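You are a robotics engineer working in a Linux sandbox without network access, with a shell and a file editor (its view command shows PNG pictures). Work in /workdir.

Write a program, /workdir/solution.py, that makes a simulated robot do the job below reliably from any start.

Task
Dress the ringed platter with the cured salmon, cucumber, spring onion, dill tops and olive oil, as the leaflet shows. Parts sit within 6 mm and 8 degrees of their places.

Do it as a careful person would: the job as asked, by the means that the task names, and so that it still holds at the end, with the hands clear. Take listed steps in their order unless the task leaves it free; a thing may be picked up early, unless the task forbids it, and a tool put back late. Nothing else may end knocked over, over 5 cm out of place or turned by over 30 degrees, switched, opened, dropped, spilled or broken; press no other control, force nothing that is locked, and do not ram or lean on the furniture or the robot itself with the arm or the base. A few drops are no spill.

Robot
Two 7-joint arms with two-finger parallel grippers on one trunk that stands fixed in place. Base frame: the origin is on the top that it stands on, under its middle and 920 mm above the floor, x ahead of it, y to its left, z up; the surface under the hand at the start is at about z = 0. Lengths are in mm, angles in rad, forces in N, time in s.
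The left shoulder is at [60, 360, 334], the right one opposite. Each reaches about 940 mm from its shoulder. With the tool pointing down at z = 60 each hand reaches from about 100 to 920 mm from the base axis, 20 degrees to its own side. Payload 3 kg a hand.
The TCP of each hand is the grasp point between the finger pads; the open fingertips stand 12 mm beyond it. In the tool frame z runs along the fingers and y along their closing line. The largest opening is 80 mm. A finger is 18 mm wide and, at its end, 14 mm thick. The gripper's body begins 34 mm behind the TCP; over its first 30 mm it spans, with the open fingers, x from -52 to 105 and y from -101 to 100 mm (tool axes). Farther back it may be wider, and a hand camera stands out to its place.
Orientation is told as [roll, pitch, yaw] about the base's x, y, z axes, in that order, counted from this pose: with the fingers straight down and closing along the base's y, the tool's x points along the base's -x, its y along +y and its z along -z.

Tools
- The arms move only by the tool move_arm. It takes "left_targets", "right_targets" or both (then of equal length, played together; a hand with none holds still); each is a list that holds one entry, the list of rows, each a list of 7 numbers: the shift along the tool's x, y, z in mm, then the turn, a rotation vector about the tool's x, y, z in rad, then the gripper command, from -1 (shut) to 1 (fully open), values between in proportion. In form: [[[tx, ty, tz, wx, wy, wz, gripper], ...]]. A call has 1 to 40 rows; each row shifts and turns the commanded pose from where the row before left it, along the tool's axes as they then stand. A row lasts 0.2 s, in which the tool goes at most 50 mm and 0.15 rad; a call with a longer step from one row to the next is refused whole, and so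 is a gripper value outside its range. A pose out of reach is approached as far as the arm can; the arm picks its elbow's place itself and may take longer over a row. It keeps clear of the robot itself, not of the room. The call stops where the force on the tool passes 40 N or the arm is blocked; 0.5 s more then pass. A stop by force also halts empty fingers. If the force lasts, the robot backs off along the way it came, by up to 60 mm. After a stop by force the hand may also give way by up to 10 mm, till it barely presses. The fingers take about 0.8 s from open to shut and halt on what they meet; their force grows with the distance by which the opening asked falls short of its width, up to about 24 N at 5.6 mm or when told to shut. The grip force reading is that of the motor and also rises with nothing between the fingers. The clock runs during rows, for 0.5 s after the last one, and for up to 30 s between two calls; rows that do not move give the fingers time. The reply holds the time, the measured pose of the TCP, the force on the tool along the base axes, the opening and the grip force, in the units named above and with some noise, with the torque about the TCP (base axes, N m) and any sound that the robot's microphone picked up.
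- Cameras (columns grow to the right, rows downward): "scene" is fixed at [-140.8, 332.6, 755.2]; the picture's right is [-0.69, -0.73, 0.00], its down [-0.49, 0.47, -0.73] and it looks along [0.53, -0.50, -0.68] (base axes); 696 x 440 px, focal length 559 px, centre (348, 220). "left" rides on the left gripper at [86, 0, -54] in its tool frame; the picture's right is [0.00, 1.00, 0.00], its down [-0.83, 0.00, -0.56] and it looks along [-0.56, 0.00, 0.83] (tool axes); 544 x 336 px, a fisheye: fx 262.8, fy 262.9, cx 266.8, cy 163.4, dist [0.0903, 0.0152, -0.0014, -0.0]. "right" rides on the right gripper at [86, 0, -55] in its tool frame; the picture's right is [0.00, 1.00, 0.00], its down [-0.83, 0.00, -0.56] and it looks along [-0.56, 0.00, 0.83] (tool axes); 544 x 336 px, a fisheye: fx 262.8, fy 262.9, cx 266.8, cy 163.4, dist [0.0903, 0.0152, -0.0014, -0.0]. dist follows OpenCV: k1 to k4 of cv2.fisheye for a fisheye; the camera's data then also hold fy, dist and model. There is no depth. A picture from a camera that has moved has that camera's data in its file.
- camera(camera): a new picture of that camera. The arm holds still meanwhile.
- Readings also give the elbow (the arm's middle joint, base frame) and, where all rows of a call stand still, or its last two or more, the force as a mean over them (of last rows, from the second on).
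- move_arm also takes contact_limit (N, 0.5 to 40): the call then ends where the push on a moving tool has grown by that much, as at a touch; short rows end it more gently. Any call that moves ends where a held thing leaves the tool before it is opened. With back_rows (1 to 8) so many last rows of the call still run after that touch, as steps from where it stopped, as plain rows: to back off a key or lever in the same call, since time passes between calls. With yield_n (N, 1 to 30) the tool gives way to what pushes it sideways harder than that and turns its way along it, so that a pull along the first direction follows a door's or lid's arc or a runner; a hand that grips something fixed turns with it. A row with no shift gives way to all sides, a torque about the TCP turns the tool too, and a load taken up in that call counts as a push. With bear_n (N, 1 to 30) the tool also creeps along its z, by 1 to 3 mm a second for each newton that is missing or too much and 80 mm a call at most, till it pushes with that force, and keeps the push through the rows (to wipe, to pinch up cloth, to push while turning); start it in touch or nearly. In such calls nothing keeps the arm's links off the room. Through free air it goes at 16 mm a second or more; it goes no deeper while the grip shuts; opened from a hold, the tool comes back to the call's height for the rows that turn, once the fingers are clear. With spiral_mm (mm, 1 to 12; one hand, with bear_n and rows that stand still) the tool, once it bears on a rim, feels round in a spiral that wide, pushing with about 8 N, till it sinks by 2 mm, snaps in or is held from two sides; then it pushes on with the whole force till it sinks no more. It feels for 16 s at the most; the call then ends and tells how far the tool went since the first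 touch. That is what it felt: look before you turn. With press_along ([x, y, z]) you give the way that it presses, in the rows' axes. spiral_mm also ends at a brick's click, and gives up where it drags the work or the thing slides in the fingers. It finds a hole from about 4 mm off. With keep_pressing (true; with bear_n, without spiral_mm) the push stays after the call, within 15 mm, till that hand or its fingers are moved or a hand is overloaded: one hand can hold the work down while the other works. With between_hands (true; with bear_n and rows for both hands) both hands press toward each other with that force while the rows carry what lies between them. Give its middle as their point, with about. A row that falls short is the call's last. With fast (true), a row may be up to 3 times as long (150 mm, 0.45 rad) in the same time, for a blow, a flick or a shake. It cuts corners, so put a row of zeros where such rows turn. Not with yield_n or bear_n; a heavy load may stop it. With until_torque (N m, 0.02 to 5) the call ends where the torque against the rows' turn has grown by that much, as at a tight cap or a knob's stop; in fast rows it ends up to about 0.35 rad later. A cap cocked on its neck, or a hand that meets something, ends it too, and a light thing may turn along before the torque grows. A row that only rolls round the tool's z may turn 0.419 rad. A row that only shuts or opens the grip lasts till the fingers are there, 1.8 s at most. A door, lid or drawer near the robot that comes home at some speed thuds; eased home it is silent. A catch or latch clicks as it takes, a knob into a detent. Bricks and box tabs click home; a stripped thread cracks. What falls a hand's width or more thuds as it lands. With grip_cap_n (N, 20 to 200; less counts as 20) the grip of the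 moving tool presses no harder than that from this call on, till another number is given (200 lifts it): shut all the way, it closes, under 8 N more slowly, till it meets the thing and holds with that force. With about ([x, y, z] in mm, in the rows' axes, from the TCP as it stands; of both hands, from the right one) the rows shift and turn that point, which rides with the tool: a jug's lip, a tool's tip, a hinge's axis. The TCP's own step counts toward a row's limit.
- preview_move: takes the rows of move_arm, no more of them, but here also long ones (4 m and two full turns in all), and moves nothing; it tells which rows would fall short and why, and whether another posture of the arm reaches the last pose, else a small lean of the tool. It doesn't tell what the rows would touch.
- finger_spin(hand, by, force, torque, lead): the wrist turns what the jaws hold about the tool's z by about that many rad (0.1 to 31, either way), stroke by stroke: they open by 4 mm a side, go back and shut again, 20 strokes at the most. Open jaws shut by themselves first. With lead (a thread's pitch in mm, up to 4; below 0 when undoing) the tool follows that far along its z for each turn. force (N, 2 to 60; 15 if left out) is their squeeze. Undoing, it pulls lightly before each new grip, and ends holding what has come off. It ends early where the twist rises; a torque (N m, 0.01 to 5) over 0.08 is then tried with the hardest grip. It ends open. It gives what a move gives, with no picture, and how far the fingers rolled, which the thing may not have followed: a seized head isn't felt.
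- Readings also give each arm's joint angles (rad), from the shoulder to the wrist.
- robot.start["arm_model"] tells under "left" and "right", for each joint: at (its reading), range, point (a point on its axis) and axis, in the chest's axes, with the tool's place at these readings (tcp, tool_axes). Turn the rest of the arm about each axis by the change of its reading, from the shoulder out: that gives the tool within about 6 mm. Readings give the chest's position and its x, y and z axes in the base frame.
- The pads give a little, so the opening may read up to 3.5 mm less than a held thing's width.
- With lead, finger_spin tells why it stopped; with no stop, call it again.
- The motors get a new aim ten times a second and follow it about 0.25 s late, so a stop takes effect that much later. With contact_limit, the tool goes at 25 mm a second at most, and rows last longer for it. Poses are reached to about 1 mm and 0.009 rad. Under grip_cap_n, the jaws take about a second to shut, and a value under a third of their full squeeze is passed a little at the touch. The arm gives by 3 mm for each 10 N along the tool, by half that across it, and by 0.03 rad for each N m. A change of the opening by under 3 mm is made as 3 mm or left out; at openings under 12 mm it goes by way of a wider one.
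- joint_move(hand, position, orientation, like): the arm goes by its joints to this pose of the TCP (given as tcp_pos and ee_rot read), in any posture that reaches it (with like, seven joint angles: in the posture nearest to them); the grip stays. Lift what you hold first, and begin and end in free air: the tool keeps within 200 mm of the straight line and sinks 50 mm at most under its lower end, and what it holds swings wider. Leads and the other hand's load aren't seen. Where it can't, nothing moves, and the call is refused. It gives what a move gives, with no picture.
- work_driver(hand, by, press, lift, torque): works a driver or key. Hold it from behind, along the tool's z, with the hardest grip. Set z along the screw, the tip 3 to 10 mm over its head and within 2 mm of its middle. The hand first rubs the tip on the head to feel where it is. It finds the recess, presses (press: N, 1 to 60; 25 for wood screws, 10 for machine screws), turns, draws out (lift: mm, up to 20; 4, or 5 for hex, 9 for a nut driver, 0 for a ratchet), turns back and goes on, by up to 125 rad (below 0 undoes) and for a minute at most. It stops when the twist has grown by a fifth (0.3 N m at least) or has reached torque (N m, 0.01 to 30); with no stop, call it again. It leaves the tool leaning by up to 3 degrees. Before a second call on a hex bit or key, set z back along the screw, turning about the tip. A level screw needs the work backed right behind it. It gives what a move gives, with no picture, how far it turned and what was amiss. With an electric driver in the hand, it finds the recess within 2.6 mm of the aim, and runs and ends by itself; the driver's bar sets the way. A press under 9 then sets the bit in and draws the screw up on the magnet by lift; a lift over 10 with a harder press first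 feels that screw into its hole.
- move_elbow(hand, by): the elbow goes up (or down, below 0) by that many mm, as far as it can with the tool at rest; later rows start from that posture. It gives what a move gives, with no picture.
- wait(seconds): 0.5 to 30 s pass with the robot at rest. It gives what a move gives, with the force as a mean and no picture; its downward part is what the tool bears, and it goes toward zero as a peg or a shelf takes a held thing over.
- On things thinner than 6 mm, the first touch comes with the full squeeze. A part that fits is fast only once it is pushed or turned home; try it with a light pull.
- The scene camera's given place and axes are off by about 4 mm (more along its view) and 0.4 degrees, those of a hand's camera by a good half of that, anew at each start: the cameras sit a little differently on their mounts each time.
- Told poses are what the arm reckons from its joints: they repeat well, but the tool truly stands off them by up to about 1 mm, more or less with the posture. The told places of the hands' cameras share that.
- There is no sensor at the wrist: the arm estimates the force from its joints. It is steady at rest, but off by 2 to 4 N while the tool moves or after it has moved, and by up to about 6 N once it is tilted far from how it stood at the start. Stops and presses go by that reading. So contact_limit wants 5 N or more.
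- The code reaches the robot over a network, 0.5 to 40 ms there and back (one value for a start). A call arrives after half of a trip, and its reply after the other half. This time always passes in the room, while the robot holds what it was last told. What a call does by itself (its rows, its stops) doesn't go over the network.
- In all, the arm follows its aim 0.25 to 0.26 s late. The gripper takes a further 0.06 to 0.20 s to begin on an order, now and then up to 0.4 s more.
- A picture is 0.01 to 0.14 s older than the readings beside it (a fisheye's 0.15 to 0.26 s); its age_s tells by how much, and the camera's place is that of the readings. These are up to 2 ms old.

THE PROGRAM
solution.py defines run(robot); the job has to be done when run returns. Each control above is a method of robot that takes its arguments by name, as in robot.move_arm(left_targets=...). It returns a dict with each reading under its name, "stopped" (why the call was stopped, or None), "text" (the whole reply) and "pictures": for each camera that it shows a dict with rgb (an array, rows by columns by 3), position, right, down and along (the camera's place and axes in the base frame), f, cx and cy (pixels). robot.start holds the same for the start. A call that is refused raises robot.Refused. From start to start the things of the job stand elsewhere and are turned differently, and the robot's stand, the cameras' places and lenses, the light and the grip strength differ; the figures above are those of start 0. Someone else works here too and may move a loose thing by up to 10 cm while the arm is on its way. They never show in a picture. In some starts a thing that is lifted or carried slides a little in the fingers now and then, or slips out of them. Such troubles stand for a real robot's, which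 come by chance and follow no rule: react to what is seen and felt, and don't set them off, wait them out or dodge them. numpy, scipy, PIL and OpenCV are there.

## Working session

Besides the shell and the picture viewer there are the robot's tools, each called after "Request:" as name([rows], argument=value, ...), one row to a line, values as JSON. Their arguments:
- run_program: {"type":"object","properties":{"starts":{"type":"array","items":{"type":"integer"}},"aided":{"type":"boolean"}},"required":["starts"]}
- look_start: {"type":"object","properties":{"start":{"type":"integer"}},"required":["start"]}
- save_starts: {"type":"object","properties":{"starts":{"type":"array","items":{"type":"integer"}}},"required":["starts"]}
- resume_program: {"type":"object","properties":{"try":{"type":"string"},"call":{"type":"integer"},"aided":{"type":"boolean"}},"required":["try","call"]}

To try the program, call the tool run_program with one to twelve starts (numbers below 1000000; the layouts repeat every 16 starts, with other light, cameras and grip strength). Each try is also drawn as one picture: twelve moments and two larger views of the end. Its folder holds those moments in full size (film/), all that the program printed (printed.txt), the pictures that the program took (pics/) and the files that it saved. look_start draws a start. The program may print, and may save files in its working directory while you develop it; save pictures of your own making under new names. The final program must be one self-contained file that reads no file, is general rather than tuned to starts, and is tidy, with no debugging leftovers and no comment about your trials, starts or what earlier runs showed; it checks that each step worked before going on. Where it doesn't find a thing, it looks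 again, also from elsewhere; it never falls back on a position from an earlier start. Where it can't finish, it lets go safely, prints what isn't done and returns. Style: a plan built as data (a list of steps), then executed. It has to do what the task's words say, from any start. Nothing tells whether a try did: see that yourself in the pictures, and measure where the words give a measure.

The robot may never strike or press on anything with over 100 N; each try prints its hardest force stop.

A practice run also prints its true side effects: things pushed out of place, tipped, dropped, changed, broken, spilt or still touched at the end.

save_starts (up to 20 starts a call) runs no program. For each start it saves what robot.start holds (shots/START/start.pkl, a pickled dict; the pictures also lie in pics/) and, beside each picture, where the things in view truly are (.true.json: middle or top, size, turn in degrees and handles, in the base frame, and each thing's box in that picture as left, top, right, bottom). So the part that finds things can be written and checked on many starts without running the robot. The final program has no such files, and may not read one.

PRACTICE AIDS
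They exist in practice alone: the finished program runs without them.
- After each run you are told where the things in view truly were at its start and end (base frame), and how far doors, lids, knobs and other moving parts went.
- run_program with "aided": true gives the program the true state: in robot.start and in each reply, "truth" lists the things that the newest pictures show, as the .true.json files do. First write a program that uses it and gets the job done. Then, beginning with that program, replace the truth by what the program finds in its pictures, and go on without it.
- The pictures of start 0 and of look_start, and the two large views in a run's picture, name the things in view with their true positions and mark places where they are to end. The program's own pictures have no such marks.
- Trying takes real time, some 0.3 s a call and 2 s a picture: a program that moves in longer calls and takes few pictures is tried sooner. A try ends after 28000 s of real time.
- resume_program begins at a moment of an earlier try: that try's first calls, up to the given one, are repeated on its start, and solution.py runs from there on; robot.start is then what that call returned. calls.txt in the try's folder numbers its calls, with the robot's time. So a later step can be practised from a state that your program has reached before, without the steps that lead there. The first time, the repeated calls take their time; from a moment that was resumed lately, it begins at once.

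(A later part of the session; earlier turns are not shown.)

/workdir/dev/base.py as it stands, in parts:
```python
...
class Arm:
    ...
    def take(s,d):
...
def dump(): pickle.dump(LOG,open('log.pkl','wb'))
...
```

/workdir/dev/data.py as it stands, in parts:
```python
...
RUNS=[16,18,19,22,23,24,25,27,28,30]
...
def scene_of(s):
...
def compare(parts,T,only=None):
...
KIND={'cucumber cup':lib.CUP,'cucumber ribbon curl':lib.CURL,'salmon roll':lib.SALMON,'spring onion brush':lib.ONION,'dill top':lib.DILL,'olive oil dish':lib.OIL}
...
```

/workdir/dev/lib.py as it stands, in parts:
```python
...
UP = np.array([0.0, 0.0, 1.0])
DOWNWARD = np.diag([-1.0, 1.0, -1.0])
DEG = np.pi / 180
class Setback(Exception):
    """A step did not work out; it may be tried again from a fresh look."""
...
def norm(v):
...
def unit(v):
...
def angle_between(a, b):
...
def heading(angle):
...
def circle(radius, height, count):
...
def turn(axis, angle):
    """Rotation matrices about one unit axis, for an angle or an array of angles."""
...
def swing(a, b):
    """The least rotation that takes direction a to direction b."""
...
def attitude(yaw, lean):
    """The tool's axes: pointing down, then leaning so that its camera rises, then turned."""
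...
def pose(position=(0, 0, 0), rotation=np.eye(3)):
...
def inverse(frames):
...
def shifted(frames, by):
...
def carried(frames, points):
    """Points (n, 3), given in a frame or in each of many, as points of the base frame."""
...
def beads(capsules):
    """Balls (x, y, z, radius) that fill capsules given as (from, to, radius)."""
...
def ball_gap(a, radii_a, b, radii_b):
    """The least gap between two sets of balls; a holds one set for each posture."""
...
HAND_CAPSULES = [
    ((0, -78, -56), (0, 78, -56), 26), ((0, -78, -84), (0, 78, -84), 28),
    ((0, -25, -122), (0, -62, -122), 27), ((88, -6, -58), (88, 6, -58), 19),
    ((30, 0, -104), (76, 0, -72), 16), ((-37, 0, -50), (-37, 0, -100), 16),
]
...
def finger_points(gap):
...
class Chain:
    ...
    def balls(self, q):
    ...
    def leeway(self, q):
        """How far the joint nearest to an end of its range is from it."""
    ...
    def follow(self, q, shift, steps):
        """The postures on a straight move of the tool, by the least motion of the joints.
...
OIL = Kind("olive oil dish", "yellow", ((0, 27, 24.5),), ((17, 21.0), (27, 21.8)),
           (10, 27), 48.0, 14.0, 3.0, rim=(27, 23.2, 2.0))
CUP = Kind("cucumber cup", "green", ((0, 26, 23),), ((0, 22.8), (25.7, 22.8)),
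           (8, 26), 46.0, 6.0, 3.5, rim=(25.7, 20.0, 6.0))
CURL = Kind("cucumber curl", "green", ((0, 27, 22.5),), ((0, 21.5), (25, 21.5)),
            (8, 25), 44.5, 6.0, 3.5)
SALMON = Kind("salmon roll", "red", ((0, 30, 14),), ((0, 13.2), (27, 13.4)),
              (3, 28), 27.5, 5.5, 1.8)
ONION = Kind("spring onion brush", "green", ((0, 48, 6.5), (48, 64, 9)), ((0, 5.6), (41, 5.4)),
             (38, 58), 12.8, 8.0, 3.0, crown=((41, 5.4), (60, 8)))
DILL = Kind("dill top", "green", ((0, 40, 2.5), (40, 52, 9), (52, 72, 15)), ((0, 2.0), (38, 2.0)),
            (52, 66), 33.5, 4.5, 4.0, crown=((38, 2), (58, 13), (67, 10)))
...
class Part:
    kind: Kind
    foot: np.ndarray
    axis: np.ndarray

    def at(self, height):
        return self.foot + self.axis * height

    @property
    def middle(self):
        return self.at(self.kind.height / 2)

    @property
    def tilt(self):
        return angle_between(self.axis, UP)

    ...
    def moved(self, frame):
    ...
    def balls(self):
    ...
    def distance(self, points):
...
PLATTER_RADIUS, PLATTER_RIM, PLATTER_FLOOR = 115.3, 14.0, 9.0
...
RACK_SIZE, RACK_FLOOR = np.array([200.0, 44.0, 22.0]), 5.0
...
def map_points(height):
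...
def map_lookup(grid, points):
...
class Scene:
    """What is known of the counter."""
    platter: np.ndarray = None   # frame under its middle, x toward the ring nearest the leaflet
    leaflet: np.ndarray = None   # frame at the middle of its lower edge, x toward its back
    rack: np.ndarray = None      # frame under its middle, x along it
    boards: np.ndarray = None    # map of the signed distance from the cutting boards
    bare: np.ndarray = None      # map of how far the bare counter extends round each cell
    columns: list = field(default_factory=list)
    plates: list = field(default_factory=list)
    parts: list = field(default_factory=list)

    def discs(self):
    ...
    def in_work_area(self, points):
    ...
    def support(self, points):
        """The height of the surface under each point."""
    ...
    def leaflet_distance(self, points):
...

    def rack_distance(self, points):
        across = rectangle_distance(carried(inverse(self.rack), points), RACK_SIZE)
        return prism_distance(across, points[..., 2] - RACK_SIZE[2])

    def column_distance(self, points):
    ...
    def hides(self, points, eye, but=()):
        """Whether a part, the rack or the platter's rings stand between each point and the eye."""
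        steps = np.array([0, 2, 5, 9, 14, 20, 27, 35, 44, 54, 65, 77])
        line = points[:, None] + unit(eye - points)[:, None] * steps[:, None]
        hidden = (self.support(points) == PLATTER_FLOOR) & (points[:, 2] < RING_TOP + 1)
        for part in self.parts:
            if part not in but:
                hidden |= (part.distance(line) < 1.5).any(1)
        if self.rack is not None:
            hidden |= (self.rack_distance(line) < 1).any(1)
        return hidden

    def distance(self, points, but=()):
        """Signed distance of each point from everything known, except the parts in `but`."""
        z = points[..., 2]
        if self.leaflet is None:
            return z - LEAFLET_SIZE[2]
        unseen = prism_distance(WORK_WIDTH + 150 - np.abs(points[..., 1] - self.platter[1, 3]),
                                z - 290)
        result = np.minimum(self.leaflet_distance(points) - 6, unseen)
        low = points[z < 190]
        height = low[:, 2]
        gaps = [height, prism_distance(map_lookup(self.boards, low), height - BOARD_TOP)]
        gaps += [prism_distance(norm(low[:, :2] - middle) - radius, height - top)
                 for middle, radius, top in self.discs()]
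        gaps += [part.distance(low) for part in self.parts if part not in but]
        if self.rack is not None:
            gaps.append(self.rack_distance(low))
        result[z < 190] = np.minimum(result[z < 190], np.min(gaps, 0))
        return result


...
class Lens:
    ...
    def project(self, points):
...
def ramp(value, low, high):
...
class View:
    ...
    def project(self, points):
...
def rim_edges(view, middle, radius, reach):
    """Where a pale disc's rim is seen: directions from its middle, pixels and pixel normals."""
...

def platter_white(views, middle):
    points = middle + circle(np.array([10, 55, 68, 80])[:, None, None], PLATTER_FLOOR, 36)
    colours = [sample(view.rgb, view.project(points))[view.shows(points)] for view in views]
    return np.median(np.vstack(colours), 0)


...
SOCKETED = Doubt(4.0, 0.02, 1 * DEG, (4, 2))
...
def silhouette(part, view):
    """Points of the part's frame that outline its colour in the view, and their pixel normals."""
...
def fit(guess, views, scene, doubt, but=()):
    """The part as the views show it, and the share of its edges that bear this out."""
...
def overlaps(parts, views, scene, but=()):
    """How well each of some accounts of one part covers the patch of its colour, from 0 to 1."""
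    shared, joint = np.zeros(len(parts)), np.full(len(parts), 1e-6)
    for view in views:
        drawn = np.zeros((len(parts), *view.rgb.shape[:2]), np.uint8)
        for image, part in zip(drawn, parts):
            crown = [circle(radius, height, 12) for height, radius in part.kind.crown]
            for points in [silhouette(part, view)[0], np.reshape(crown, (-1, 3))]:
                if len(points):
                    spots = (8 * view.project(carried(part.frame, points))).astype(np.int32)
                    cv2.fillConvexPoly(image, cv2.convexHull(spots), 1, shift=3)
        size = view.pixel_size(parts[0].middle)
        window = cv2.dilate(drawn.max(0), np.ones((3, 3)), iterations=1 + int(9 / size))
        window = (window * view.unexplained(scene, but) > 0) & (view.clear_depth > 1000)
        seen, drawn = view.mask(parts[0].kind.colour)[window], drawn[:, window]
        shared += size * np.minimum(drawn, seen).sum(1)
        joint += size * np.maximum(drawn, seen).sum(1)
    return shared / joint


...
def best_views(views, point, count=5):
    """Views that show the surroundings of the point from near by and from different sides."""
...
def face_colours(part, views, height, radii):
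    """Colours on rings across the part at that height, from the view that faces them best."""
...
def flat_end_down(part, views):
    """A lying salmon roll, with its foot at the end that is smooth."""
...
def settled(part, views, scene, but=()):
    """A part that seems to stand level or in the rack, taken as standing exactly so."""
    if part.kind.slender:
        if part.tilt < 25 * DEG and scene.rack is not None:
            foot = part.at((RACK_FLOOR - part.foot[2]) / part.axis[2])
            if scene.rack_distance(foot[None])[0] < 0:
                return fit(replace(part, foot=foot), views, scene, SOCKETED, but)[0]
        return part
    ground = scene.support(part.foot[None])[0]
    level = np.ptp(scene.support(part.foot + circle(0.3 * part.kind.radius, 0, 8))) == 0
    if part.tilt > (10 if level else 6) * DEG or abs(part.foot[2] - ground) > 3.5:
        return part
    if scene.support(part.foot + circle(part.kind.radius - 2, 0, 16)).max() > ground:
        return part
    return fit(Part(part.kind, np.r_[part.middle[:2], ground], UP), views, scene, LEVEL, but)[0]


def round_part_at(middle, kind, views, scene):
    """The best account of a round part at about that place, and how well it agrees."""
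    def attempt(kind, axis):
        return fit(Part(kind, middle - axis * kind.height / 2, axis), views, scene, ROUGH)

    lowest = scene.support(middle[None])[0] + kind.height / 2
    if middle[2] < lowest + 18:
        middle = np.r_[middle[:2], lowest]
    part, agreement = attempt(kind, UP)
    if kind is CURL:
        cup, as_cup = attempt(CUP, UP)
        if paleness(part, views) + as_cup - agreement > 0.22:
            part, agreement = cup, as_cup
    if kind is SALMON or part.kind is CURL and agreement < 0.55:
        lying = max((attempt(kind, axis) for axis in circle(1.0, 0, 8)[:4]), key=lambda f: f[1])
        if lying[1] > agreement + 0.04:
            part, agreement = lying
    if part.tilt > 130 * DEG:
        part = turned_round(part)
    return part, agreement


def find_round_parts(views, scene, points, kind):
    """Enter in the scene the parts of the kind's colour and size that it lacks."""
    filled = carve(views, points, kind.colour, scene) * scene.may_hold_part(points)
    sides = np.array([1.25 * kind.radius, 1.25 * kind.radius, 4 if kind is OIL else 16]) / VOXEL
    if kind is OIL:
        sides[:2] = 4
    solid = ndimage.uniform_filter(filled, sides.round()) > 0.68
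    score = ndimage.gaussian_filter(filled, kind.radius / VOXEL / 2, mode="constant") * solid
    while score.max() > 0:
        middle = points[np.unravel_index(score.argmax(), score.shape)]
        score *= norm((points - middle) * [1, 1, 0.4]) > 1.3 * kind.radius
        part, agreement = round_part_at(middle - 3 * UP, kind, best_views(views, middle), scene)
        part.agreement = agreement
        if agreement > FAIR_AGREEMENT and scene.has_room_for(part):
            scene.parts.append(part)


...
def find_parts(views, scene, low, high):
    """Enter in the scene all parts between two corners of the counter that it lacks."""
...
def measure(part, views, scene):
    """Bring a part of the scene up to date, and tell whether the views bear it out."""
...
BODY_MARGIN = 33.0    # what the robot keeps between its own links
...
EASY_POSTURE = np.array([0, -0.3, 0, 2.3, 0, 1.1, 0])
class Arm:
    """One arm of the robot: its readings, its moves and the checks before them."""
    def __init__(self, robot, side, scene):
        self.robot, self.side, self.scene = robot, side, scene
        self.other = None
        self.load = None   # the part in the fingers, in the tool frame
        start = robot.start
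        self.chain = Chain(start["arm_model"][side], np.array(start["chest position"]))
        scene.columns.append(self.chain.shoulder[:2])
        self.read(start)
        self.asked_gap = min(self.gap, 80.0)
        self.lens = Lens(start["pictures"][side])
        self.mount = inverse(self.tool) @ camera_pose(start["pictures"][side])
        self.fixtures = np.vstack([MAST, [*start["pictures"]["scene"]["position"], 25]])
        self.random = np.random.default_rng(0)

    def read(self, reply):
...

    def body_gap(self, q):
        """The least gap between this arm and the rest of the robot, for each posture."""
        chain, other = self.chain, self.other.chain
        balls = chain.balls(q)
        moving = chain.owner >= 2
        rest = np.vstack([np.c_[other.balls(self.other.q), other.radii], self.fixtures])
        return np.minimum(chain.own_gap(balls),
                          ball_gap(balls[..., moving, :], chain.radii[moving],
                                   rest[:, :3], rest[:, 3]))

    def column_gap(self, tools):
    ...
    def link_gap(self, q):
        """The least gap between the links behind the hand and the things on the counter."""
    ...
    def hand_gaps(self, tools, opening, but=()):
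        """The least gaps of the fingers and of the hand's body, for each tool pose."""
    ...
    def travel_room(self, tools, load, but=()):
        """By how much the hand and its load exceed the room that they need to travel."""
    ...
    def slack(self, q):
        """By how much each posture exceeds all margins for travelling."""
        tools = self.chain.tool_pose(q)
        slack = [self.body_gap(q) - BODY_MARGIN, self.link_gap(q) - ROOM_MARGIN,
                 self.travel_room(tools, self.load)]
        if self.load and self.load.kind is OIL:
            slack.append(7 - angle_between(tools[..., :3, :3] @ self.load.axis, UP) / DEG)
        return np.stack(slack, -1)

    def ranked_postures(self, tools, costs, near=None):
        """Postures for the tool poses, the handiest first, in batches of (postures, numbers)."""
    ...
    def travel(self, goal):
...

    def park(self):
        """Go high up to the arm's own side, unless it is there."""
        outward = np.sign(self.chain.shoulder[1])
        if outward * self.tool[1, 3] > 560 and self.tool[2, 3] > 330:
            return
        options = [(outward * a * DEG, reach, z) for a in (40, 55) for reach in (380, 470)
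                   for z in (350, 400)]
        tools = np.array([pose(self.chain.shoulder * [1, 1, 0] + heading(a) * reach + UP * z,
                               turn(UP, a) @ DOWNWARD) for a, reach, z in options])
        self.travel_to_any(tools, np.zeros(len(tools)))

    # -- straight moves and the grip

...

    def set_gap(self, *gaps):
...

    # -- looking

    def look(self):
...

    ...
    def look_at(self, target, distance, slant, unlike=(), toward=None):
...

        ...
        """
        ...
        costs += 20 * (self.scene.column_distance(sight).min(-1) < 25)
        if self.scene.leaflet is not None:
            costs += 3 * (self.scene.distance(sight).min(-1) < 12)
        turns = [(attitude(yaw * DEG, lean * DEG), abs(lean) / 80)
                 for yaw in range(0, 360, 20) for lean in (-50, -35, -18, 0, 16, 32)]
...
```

```bash
cd /workdir/dev && python3 - <<'E'
s=open('src/52_fit.py').read()
s=s.replace('''            for points in [silhouette(part, view)[0], np.reshape(crown, (-1, 3))]:
                if len(points):
                    spots = (8 * view.project(carried(part.frame, points))).astype(np.int32)
''','''            for points in [silhouette(part, view)[0], np.reshape(crown, (-1, 3))]:
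                points = carried(part.frame, points)
                points = points[scene.rack_distance(points) > -1]
                if len(points):
                    spots = (8 * view.project(points)).astype(np.int32)
''')
open('src/52_fit.py','w').write(s)
s=open('src/30_scene.py').read()
s=s.replace('''    def rack_distance(self, points):
''','''    def rack_distance(self, points):
        if self.rack is None:
            return np.full(points.shape[:-1], np.inf)
''')
s=s.replace('''        if self.rack is not None:
            hidden |= (self.rack_distance(line) < 1).any(1)
        return hidden''','''        return hidden | (self.rack_distance(line) < 1).any(1)''')
s=s.replace('''        gaps += [part.distance(low) for part in self.parts if part not in but]
        if self.rack is not None:
            gaps.append(self.rack_distance(low))
        result[z < 190] = np.minimum(result[z < 190], np.min(gaps, 0))
''','''        gaps = np.min(gaps + [self.rack_distance(low)], 0)
        for part in self.parts:
            if part not in but:
                x, y, _ = part.middle
                near = np.flatnonzero((np.abs(low[:, 0] - x) < 130) & (np.abs(low[:, 1] - y) < 130))
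                gaps[near] = np.minimum(gaps[near], part.distance(low[near]))
        result[z < 190] = np.minimum(result[z < 190], gaps)
''')
s=s.replace('''            if part not in but:
                hidden |=''','''            if part not in but and (norm(points - part.middle) < 120).any():
                hidden |=''')
s=s.replace('''    axis: np.ndarray

''','''    axis: np.ndarray
    seated: bool = False     # it is in its place on the platter
    inspected: bool = False  # it has been looked at from close by

''')
open('src/30_scene.py','w').write(s)
s=open('src/54_detect.py').read()
s=s.replace('''    lowest = scene.support(middle[None])[0] + kind.height / 2
    if middle[2] < lowest + 18:
        middle = np.r_[middle[:2], lowest]
''','')
s=s.replace('''        middle = points[np.unravel_index(score.argmax(), score.shape)]
        score *= norm((points - middle) * [1, 1, 0.4]) > 1.3 * kind.radius
        part, agreement = round_part_at(middle - 3 * UP, kind, best_views(views, middle), scene)
''','''        index = np.unravel_index(score.argmax(), score.shape)
        middle = points[index] - UP * (raised[index] if abs(raised[index]) < 6 else 0)
        score *= norm((points - middle) * [1, 1, 0.4]) > 1.3 * kind.radius
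        part, agreement = round_part_at(middle, kind, best_views(views, middle), scene)
''')
s=s.replace('''    while score.max() > 0:''','''    raised = points[..., 2] - scene.support(points[:, :, :1]) - kind.height / 2
    score *= np.where(np.abs(raised) < 6, 2, 1)
    while score.max() > 0:''')
s=s.replace("if part.tilt < 25 * DEG and scene.rack is not None:","if part.tilt < 25 * DEG:")
s=s.replace('''            foot = part.at((RACK_FLOOR - part.foot[2]) / part.axis[2])
            if scene.rack_distance(foot[None])[0] < 0:
                return fit(replace(part, foot=foot), views, scene, SOCKETED, but)[0]
''','''            foot = np.r_[part.middle[:2], RACK_FLOOR]
            if scene.rack_distance(foot[None])[0] < 0:
                return fit(Part(part.kind, foot, UP), views, scene, SOCKETED, but)[0]
''')
s=s.replace('''    ground = scene.support(part.foot[None])[0]
''','''    ground = scene.support(part.foot[None])[0]
    ends = np.array([part.foot, part.at(part.kind.height)])
    lying = np.r_[part.middle[:2], ground + part.kind.outline[0][1]]
    if abs(part.axis[2]) < 0.2 and norm(part.middle - lying) < 4 and not np.ptp(scene.support(ends)):
        axis = unit(part.axis * [1, 1, 0])
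        return Part(part.kind, lying - axis * part.kind.height / 2, axis)
''')
open('src/54_detect.py','w').write(s)

s=open('src/50_counter.py').read()
s=s.replace('''def platter_white''','''def register(view, scene):
    """Shift a view so that it shows the platter's rim where it is known to be.

    Returns the shift, which is how far the hand truly stands off, or None if the rim is not there.
    """
    middle, total = scene.platter[:3, 3], np.zeros(3)
    for reach in (5, 3):
        outward, edge, normals = rim_edges(view, middle - total, scene.platter_radius, reach)
        points = middle + PLATTER_RIM * UP + scene.platter_radius * outward
        clear = ~scene.hides(points, view.eye)

        def misses(shift):
            across = ((view.project(points - shift) - edge) * normals).sum(-1)
            return np.r_[across[clear], shift]

        found = least_squares(misses, total, loss="cauchy", f_scale=0.7)
        if (np.abs(found.fun) < 1).sum() < 18:
            return None
        total = found.x
    view.told = shifted(view.told, total)
    return total


def platter_white''')
open('src/50_counter.py','w').write(s)
s=open('src/30_scene.py').read()
s=s.replace('''    leaflet: np.ndarray = None ''','''    platter_radius: float = PLATTER_RADIUS
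    leaflet: np.ndarray = None ''')
open('src/30_scene.py','w').write(s)

s=open('src/60_arm.py').read()
a=s.index('    def park');b=s.index('    # -- straight moves')
s=s[:a]+'''    def park(self):
        """Go high up to the arm's own side, unless it is there."""
        if np.abs(self.q - self.parked).max() > 0.2:
            self.travel(self.parked)

'''+s[b:]
s=s.replace('''        self.random =''','''        self.parked = EASY_POSTURE + [0, -0.25, 0, 0, 0, 0.25, 0]
        self.parked[0] = 0.8 * self.chain.signs[0] * np.sign(self.chain.shoulder[1])
        self.random =''')
s=s.replace('''    def body_gap(self, q):''','''    def body_gap(self, q, other_q):''').replace("np.c_[other.balls(self.other.q), other.radii], self.fixtures","np.c_[other.balls(other_q), other.radii], self.fixtures")
s=s.replace("[self.body_gap(q) - BODY_MARGIN,","[self.body_gap(q, self.other.q) - BODY_MARGIN,")
s=s.replace('''    # -- looking
''','''    def squeeze(self, kind, width):
        """Close step by step on a part till the grip is as firm as its kind allows."""
        gap = width - 0.5 * kind.squeeze / kind.stiffness
        while gap > 0.55 * width:
            self.set_gap(*([gap] if self.asked_gap - gap > 3.1 else [self.asked_gap + 3.2, gap]))
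            if self.grip_force > 0.65 * kind.squeeze:
                return
            gap -= max(0.4, (kind.squeeze - self.grip_force) / kind.stiffness)
        raise Setback(f"the fingers missed the {kind.name}")

    # -- looking
''')
s=s.replace('''        if self.scene.leaflet is not None:
            costs += 3 * (self.scene.distance(sight).min(-1) < 12)
''','''        hand = self.other.chain.hand
        costs += 6 * (ball_gap(sight, 0, carried(self.other.tool, hand[:, :3]), hand[:, 3]) < 10)
        if self.scene.leaflet is not None:
            costs += 20 * (self.scene.leaflet_distance(sight).min(-1) < 10)
            aimed_at = [part for part in self.scene.parts if norm(part.middle - target) < 20]
            near = target + circle(12, -3, 6)
            costs += [4 * self.scene.hides(near, eye, aimed_at).mean() for eye in eyes]
''')
open('src/60_arm.py','w').write(s)
E
cat > src/70_grasp.py <<'E'
# ---------------------------------------------------------------- choosing a grasp

FINGER_MARGIN, HAND_MARGIN = 1.2, 4.0

# A tool pose, the posture at the free point above it, and the way from that pose to that point.
Approach = namedtuple("Approach", "tool posture way cost")
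# How a hand takes a part, and for which goal.
Grasp = namedtuple("Grasp", "arm approach width opening goal cost")


def spare_opening(kind):
    """By how much the fingers open beyond a part to pass it."""
    return 17.0 if kind is DILL else 14.0 if kind is ONION else 10.0


def side_holds(kind):
    """Tool poses in a part's frame that close across its axis, and the cost of each."""
    low, high = kind.handle
    pitch, height, offset = (grid.ravel() for grid in np.meshgrid(
        np.arange(-90, 91, 6) * DEG, np.arange(low + 5, high + 7, 2), (-10, -5, 0, 5, 10)))
    frames = pose(np.c_[offset, 0 * offset, height], attitude(0, pitch))
    x, _, z = np.moveaxis(carried(inverse(frames), UP * np.arange(low, high + 1)[:, None]), -1, 0)
    contact = ((np.abs(x) < 8) & (z > -7.5) & (z < 11)).sum(-1)
    costs = 3 * ramp(contact, 15, 0) + np.abs(offset) / 5 + (pitch / (42 * DEG)) ** 2
    if kind.slender:
        costs += np.abs(height - (low + high) / 2) / 6 + 2.5 * (pitch > 15 * DEG)
    hand = beads(HAND_CAPSULES)
    room = Part(kind, np.zeros(3), UP).distance(carried(frames, hand[:, :3])) - hand[:, 3]
    keep = (contact >= 6) & (room.min(-1) > 5)
    return frames[keep], costs[keep]


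def end_holds(kind):
    """Tool poses in a round part's frame that close on its two ends, and the cost of each."""
    axes = np.array([[0, 1, 0], [0, 0, 1], [1, 0, 0.0]]).T
    shifts = np.array([(-short, aside, kind.height / 2 - 0.5)
                       for short in (0, 5, 9) for aside in (-5, 0, 5)])
    frames = np.concatenate([pose(shifts, axes), pose(shifts, axes @ turn(UP, np.pi))])
    return frames, 2 + norm(frames[:, :2, 3]) / 7


def clearance_costs(arm, tools, opening, but):
    """A cost for the narrowness round each tool pose; infinite where the hand does not fit."""
    costs = np.full(len(tools), np.inf)
    lowest = carried(tools, finger_points(opening)[:18])[..., 2].min(-1)
    fits = np.flatnonzero((lowest > FINGER_MARGIN) & (arm.column_gap(tools) > BODY_MARGIN - 3))
    fingers, body = arm.hand_gaps(tools[fits], opening, but)
    costs[fits] = np.where((fingers > FINGER_MARGIN) & (body > HAND_MARGIN),
                           1.2 * ramp(fingers, 4, 1) + 0.8 * ramp(body, 16, 4), np.inf)
    return costs


def find_approach(arm, tools, costs, opening, load_of, but):
    """The cheapest of the tool poses that the arm can reach in a straight move, or None."""
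    for q, index in arm.ranked_postures(tools, costs, EASY_POSTURE):
        free = (arm.body_gap(q, arm.other.parked) > BODY_MARGIN) & (arm.link_gap(q) > 8)
        for posture, k in list(zip(q[free], index[free]))[::4]:
            tool, load = tools[k], load_of(tools[k])
            rise = unit(UP - tool[2, 1] * tool[:3, 1])
            for way in [rise] + [-tool[:3, 2]] * int(arm.column_gap(tool) < 80):
                lengths = np.arange(55, 140, 10)
                room = arm.travel_room(shifted(tool, way * lengths[:, None]), load, but)
                way = way * lengths[np.argmax(room > 0)]
                (track,), (good,) = arm.chain.follow(posture[None], way, 5)
                passing = shifted(tool, way * np.array([0.1, 0.25, 0.5, 0.75])[:, None])
                if (good and room.max() > 0
                        and arm.body_gap(track, arm.other.parked).min() > BODY_MARGIN
                        and np.isfinite(clearance_costs(arm, passing, opening, but)).all()):
                    strain = 3 * max(0.35 - arm.chain.leeway(track).min(), 0)
                    return Approach(tool, track[-1], way, costs[k] + strain)
    return None


@dataclass
class Seat:
    """A goal: the part stands upright with its foot at a point."""
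    foot: np.ndarray
    cost = 0.0

    def tools(self, load, count=36):
        """Tool poses that bring the load there, and the cost of each."""
        upright = swing(DOWNWARD @ load.axis, UP) @ DOWNWARD
        rotations = turn(UP, np.arange(count) * 2 * np.pi / count) @ upright
        return pose(self.foot - rotations @ load.foot, rotations), np.zeros(count)


@dataclass
class Stopover:
    """A goal: the part stands or lies on a free spot, from where it is easier to take."""
    spots: np.ndarray
    standing: bool
    cost = 6.0

    def tools(self, load, count=12):
        kind = load.kind
        leans = np.arange(-42, 43, 3) * DEG
        tilts = angle_between(attitude(0, leans) @ load.axis, UP)
        resting = 0 if self.standing else (78 if kind is DILL else 90) * DEG
        fall = np.abs(tilts - resting)
        costs = np.where(fall < 22 * DEG, (fall / (12 * DEG)) ** 2 + (leans / 0.7) ** 2, np.inf)
        best = np.argsort(costs)[:4]
        rotations = attitude(np.arange(count)[:, None] * 2 * np.pi / count, leans[best])
        corners = np.vstack([circle(radius, height, 16)
                             for height, radius in kind.outline + kind.crown])
        corners = carried(pose(rotation=rotations) @ load.frame, corners)
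        under = (rotations @ load.middle) * [1, 1, 0] + (corners[..., 2:].min(-2) - 0.7) * UP
        spots = self.spots[:count // 4]
        tools = pose(spots[:, None, None] - under, rotations)
        costs = np.broadcast_to(costs[best] + 0.3 * np.arange(len(spots))[:, None, None],
                                tools.shape[:3])
        return tools.reshape(-1, 4, 4), costs.ravel()


def free_spots(arm, part):
    """Level spots with room all round that are handy for the arm, the best first."""
    scene = arm.scene
    cells = map_points(0)[::3, ::3].reshape(-1, 3)
    cells[:, 2] = scene.support(cells)
    level = np.maximum(-map_lookup(scene.boards, cells), map_lookup(scene.bare, cells) - 10)
    room = [scene.rack_distance(cells), scene.leaflet_distance(cells)]
    room += [norm(cells[:, :2] - middle) - radius + 15 for middle, radius, _ in scene.discs()]
    room += [other.distance(cells + 15 * UP) for other in scene.parts if other is not part]
    room = np.min(room, 0)
    reach = norm((cells - arm.chain.shoulder)[:, :2])
    need = part.kind.height / 2 + 12
    score = np.minimum(room, 100) + np.minimum(level, need + 15) - np.abs(reach - 430) / 6
    score[(level < need) | (room < need + 12) | (reach < 270) | ~scene.in_work_area(cells)] = -np.inf
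    spots = []
    while len(spots) < 3 and np.isfinite(score.max()):
        spots.append(cells[score.argmax()])
        score[norm(cells - spots[-1]) < 70] = -np.inf
    return np.reshape(spots, (-1, 3))


def find_delivery(arm, load, opening, goal, but=()):
    """How the arm brings its load to the goal, or None."""
    tools, costs = goal.tools(load)
    costs = costs + clearance_costs(arm, tools, opening, but)
    return find_approach(arm, tools, costs, opening, lambda tool: load, but)


def find_grasp(arm, part, goal, by_ends=False, shunned=()):
    """How the arm takes the part so that it can bring it to the goal, or None."""
    kind = part.kind
    holds, hold_costs = end_holds(kind) if by_ends else side_holds(kind)
    width = kind.height if by_ends else kind.width
    opening = width + spare_opening(kind)
    level = unit(np.cross(UP, part.axis + [1e-6, 0, 0]))
    frame = pose(part.foot, np.c_[np.cross(level, part.axis), level, part.axis])
    tools = frame @ pose(rotation=turn(UP, np.arange(0, 360, 15) * DEG)) @ holds[:, None]
    lean = angle_between(tools[..., :3, 2], -UP)
    costs = hold_costs[:, None] + 0.7 * (lean / (42 * DEG)) ** 2 + 4 * np.abs(tools[..., 2, 1])
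    costs[lean > 66 * DEG] = np.inf
    for tool in shunned:
        costs += 3 * ramp(np.abs(tools[..., :3, :3] - tool[:3, :3]).max((-1, -2)), 0.5, 0.1)

    def load_of(tool):
        return part.moved(inverse(tool))

    totals = np.full(costs.shape, np.inf)
    for k in np.argsort(costs.min(1)):
        if costs[k].min() >= totals.min() + 2.5:
            break
        tried = np.isfinite(costs[k])
        taking = clearance_costs(arm, tools[k, tried], opening, [part])
        if np.isfinite(taking).any():
            ends, end_costs = goal.tools(load_of(tools[k, 0]), 12)
            giving = (end_costs + clearance_costs(arm, ends, opening, [part])).min(initial=np.inf)
            totals[k, tried] = costs[k, tried] + taking + giving
    for _ in range(6):
        approach = find_approach(arm, tools.reshape(-1, 4, 4), totals.ravel(), opening, load_of,
                                 [part])
        if approach is None:
            return None
        delivery = find_delivery(arm, load_of(approach.tool), opening, goal, [part])
        if delivery:
            return Grasp(arm, approach, width, opening, goal,
                         approach.cost + delivery.cost + goal.cost)
        axes = inverse(tools[:, 0])[:, :3, :3] @ part.axis
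        totals[angle_between(axes, load_of(approach.tool).axis) < 8 * DEG] = np.inf
    return None


def plan_grasp(arms, part, seat, shunned):
    """The best way to take the part: straight to its seat, or else by way of a free spot."""
    best = None
    lying = part.tilt > 45 * DEG
    options = [(None, False)] + [(True, False)] * (not part.kind.slender) + [(False, False)] * int(lying)
    options += [(False, True)] * int(lying and not part.kind.slender)
    for standing, by_ends in options:
        for arm in arms:
            goal = seat if standing is None else Stopover(free_spots(arm, part), standing)
            if best is None or best.cost > goal.cost + 4:
                grasp = find_grasp(arm, part, goal, by_ends, shunned)
                if grasp and (best is None or grasp.cost + 0.7 < best.cost):
                    best = grasp
        if best and standing is not None:
            break
    if best is None:
        raise Setback(f"no hand can take the {part.kind.name} where it is")
    return best
E
./mk.sh lib.py src/*.py
cat > t11.py <<'E'
from data import *
from lib import *
import time,sys,os
np.set_printoptions(precision=1,suppress=True,linewidth=160)
class Rb: pass
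def cached(s):
    f=f'/tmp/scene{s}.pkl'
    if not os.path.exists(f):
        L,T,sc,V=scene_of(s);y=sc.platter[1,3]
        find_parts(V,sc,(90,y-370),(760,y+440));print(s,len(sc.parts),*compare(sc.parts,T),sep='\n')
        for p in sc.parts:
            C=[e['v'] for e in L if isinstance(e['tag'],dict) and norm(e['tag']['centre']-p.middle)<20]
            if C: measure(p,C,sc)
            if p.kind is SALMON and p.tilt>1:
                print('rough',[np.log(face_colours(p,C,h,(7,9,11))[...,0]+6).std() for h in (0,27)]);q=flat_end_down(p,C);p.foot,p.axis=q.foot,q.axis
        pickle.dump(sc,open(f,'wb'))
    sc=pickle.load(open(f,'rb'))
    for p in sc.parts: p.kind={k.name:k for k in KIND.values()}[p.kind.name]
    return sc
def desc(g,p):
    t=g.approach.tool;l=p.moved(inverse(t));h=carried(inverse(p.frame),t[None,:3,3])[0]
    return f"{g.arm.side[0]} {type(g.goal).__name__}{getattr(g.goal,'standing','')} cost {g.cost:.1f} lean {angle_between(t[:3,2],-UP)/DEG*np.sign(t[2,0]):.0f} axis {np.degrees(np.arctan2(l.axis[0],-l.axis[2])):.0f} h {h[2]:.0f} off {norm(h[:2]):.0f} w {g.width} way {g.approach.way.round()}"
def one(s):
    sc=cached(s);r=Rb();r.start=pickle.load(open(f'../shots/{s%16}/start.pkl','rb'));sc.columns=[]
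    R,L=Arm(r,'right',sc),Arm(r,'left',sc);R.other=L;L.other=R;out=[f'== {s}']
    for kind,rings in ((OIL,[None]),(CUP,(0,2,4)),(CURL,(1,3,5)),(SALMON,(0,2,4)),(ONION,(1,3,5)),(DILL,(0,2,4))):
        for ring,p in zip(rings,[p for p in sc.parts if p.kind is kind]):
            foot=sc.platter[:3,3]+(0 if ring is None else 68*heading(ring*np.pi/3))+UP*(18 if kind in(SALMON,DILL) else 9)
            t=time.time()
            try: g=plan_grasp((R,L),p,Seat(foot),[]);d=desc(g,p)
            except Setback as e: g=None;d=str(e)
            if g is None or g.cost>{DILL:3.6,SALMON:3}.get(kind,2) or time.time()-t>8 or s==16: out.append(f'{kind.name[-6:]} {p.middle.round()} t{p.tilt/DEG:.0f} {d} {time.time()-t:.1f}s')
            p.foot,p.axis=foot,UP
    return '\n'.join(out)
if __name__=='__main__':
    from multiprocessing import Pool
    for r in Pool(2).imap(one,[int(a) for a in sys.argv[1:]] or RUNS): print(r)
E
OMP_NUM_THREADS=1 python3 t11.py
```

```text
16
16
rough [np.float32(0.22524513), np.float32(0.27947068)]
22
16
  salmon roll [304.0, -565.0, 23.0] err [-1.5 -1.4  0. ] tilt 0/0 a0.81 0
24
16
  salmon roll [191.0, -461.0, 19.0] err [3.7 0.1 0.9] tilt 15/21 a0.98 0
25
15
  salmon roll [277.0, -538.0, 14.0] err [-1.1  3.8 -0.8] tilt 90/90 a0.79 0
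  MISSED olive oil dish [194.0, -524.0, 18.0] t12
rough [np.float32(0.46401423), np.float32(0.15650333)]
28
16
  spring onion brush [458.0, 111.0, 37.0] err [ 1.2  0.6 -0. ] tilt 0/0 a0.60 [60. 44.]
18
15
  WRONG cucumber curl [212.0, 81.0, 21.0] err [ 1.6  1.2 15.4] tilt 28/0 a0.34 0
  salmon roll [413.0, -228.0, 14.0] err [ 1.1  1.9 -0.8] tilt 90/90 a0.68 0
  spring onion brush [481.0, 79.0, 37.0] err [ 0.6  3.3 -0. ] tilt 0/0 a0.85 [60. 48.]
  spring onion brush [479.0, 143.0, 37.0] err [ 0.4  2.4 -0. ] tilt 0/0 a0.72 [70. 55.]
  dill top [621.0, 189.0, 6.0] err [-1.9  0.4  5.7] tilt 76/78 a0.76 [52. 45. 66. 39.]
rough [np.float32(0.109589934), np.float32(0.5638422)]
19
16
  cucumber cup [212.0, 31.0, 21.0] err [-1.2 -0.8  1.4] tilt 1/0 a0.80 0
  cucumber curl [313.0, 158.0, 19.0] err [-0.  -0.   2.4] tilt 17/18 a0.76 0
  spring onion brush [495.0, 74.0, 37.0] err [-1.1  0.  -0. ] tilt 0/0 a0.57 [67. 55.]
23
16
  EXTRA cucumber curl [216.  94.  52.] t57 a0.25
  dill top [506.0, 168.0, 41.0] err [ 2.9  2.4 -0. ] tilt 0/3 a0.44 [34. 52.]
  MISSED cucumber cup [212.0, 95.0, 21.0] t0
rough [np.float32(0.116688594), np.float32(0.56676924)]
27
15
  salmon roll [350.0, -542.0, 14.0] err [-1.1  1.1 -2.8] tilt 85/90 a0.78 0
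  MISSED cucumber ribbon curl [273.0, -69.0, 22.0] t0
  MISSED cucumber ribbon curl [252.0, -47.0, 22.0] t0
rough [np.float32(0.46876976), np.float32(0.11598395)]
30
16
== 16
l dish [ 185. -453.   21.] t0 r Seat cost 1.4 lean -12 axis -12 h 23 off 0 w 48.0 way [ 0. -0. 55.] 1.0s
er cup [212.  59.  21.] t0 r Seat cost 0.2 lean 0 axis 0 h 21 off 0 w 46.0 way [-0.  0. 55.] 1.5s
er cup [323. -66.  18.] t12 r Seat cost 1.2 lean -9 axis 6 h 23 off 0 w 46.0 way [ 7.  7. 64.] 2.0s
er cup [ 181. -247.   13.] t0 r Seat cost 1.5 lean -12 axis -12 h 23 off 0 w 46.0 way [-0.  0. 65.] 1.2s
r curl [345.  -1.  14.] t0 r Seat cost 0.3 lean -0 axis 0 h 21 off 0 w 44.5 way [ 0. -0. 65.] 1.5s
r curl [ 194. -112.   19.] t14 r Seat cost 1.3 lean 2 axis -12 h 23 off 0 w 44.5 way [ 0.  0. 65.] 1.7s
r curl [412.  10.  14.] t0 r Seat cost 0.7 lean 0 axis 0 h 21 off 0 w 44.5 way [ 0. -0. 65.] 1.6s
n roll [ 469. -391.   15.] t0 r Seat cost 1.9 lean 6 axis 6 h 34 off 0 w 27.5 way [-0.  0. 65.] 2.7s
n roll [ 185. -335.   13.] t90 no hand can take the salmon roll where it is 7.2s
n roll [ 255. -463.   23.] t0 r Seat cost 3.2 lean -6 axis -6 h 34 off 0 w 27.5 way [ 0. -0. 55.] 2.6s
 brush [495. -90.  37.] t0 r Seat cost 0.5 lean 0 axis 0 h 49 off 0 w 12.8 way [ 0. -0. 55.] 1.1s
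 brush [495. -26.  37.] t0 r Seat cost 1.1 lean 0 axis 0 h 49 off 0 w 12.8 way [-0.  0. 55.] 1.2s
 brush [495.  38.  37.] t0 r Seat cost 0.9 lean -0 axis 0 h 49 off 0 w 12.8 way [ 0. -0. 55.] 1.1s
ll top [573.  73.  10.] t77 r Seat cost 2.8 lean 29 axis -48 h 59 off 5 w 33.5 way [ 0.  0. 55.] 0.7s
ll top [ 494. -327.   10.] t77 r Seat cost 3.9 lean 23 axis -54 h 59 off 5 w 33.5 way [ 0.  0. 55.] 0.8s
ll top [ 501. -137.    9.] t79 r Seat cost 11.0 lean 19 axis -66 h 65 off 10 w 33.5 way [  3. -14.  53.] 3.4s
== 18
n roll [ 413. -227.   13.] t90 r Seat cost 8.3 lean -18 axis 72 h 32 off 5 w 27.5 way [-0.  0. 55.] 4.3s
ll top [503. -18.   9.] t78 r Seat cost 10.9 lean 19 axis -66 h 65 off 10 w 33.5 way [-14.   2.  53.] 3.7s
ll top [ 505. -150.    8.] t78 r Seat cost 11.2 lean 15 axis 78 h 61 off 10 w 33.5 way [-14.  -3.  53.] 3.5s
ll top [621. 188.   9.] t77 r Seat cost 4.3 lean 53 axis -24 h 63 off 5 w 33.5 way [ 0.  0. 85.] 1.3s
== 19
n roll [ 318. -366.   23.] t0 r Seat cost 3.1 lean -6 axis -6 h 34 off 0 w 27.5 way [ 0.  0. 55.] 2.6s
== 22
n roll [ 187. -405.   15.] t0 r Seat cost 5.9 lean 42 axis 42 h 34 off 0 w 27.5 way [ 30. -49.  63.] 3.1s
n roll [ 304. -566.   23.] t0 r Seat cost 3.3 lean 6 axis 6 h 34 off 0 w 27.5 way [-0. -0. 55.] 2.8s
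ll top [ 425. -143.   10.] t78 r Seat cost 3.6 lean 24 axis -54 h 59 off 5 w 33.5 way [ 0.  0. 55.] 0.8s
ll top [ 525. -268.   10.] t78 r Seat cost 9.1 lean 23 axis -60 h 63 off 10 w 33.5 way [-14.   2.  53.] 2.4s
== 23
n roll [ 425. -298.   13.] t90 r StopoverTrue cost 14.1 lean 42 axis -48 h 24 off 5 w 27.5 way [ 0.  0. 55.] 11.8s
ll top [435. 158.  10.] t78 r Seat cost 6.7 lean 24 axis -54 h 59 off 10 w 33.5 way [ 0.  0. 55.] 2.0s
ll top [598. 102.   9.] t78 r Seat cost 3.8 lean 24 axis -54 h 59 off 5 w 33.5 way [ 0.  0. 55.] 0.7s
== 24
n roll [ 192. -462.   18.] t22 r Seat cost 5.0 lean -14 axis -36 h 34 off 0 w 27.5 way [ 0.  0. 55.] 4.3s
ll top [ 502. -186.   10.] t78 r Seat cost 6.9 lean 18 axis -60 h 67 off 5 w 33.5 way [ 0.  0. 55.] 2.1s
ll top [513. -96.   8.] t79 r Seat cost 10.5 lean 11 axis 90 h 59 off 10 w 33.5 way [ 0.  0. 55.] 3.6s
== 25
n roll [ 192. -298.   15.] t0 r Seat cost 3.7 lean -12 axis -12 h 34 off 0 w 27.5 way [14. -1. 64.] 1.4s
n roll [ 276. -538.   13.] t90 r StopoverTrue cost 15.7 lean 42 axis -48 h 20 off 5 w 27.5 way [ 0.  0. 55.] 9.5s
ll top [463.  67.  21.] t110 r StopoverFalse cost 11.1 lean 32 axis -78 h 59 off 5 w 33.5 way [ 0.  0. 55.] 2.3s
== 27
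n roll [ 170. -456.   15.] t0 r Seat cost 3.8 lean -12 axis -12 h 34 off 0 w 27.5 way [  4. -13.  64.] 1.6s
n roll [ 349. -543.   14.] t92 r StopoverTrue cost 16.5 lean 44 axis -48 h 14 off 5 w 27.5 way [ 0.  0. 55.] 7.7s
ll top [426.  43.  11.] t78 r Seat cost 8.5 lean 23 axis -60 h 59 off 10 w 33.5 way [-10. -10.  53.] 2.0s
ll top [440. -61.  11.] t78 no hand can take the dill top where it is 3.3s
== 28
n roll [ 170. -268.   15.] t0 r Seat cost 3.9 lean -12 axis -12 h 34 off 0 w 27.5 way [ 5. 12. 64.] 1.5s
ll top [384. 149.   7.] t78 r Seat cost 3.8 lean 24 axis -54 h 61 off 5 w 33.5 way [ 0.  0. 55.] 0.7s
ll top [ 515. -126.    9.] t77 r Seat cost 11.8 lean -15 axis 72 h 61 off 10 w 33.5 way [-16.   5.  63.] 3.7s
== 30
n roll [ 171. -335.   15.] t0 r StopoverTrue cost 15.2 lean 54 axis 54 h 24 off 5 w 27.5 way [82. 23. 62.] 5.3s
n roll [ 180. -446.   15.] t0 r Seat cost 3.4 lean -12 axis -12 h 34 off 0 w 27.5 way [  6. -12.  64.] 1.6s
n roll [ 360. -434.   23.] t0 r Seat cost 3.1 lean 6 axis 6 h 34 off 0 w 27.5 way [ 0.  0. 55.] 2.4s
ll top [682.  83.   9.] t77 no hand can take the dill top where it is 3.1s
ll top [538.  41.  10.] t78 no hand can take the dill top where it is 3.0s
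```

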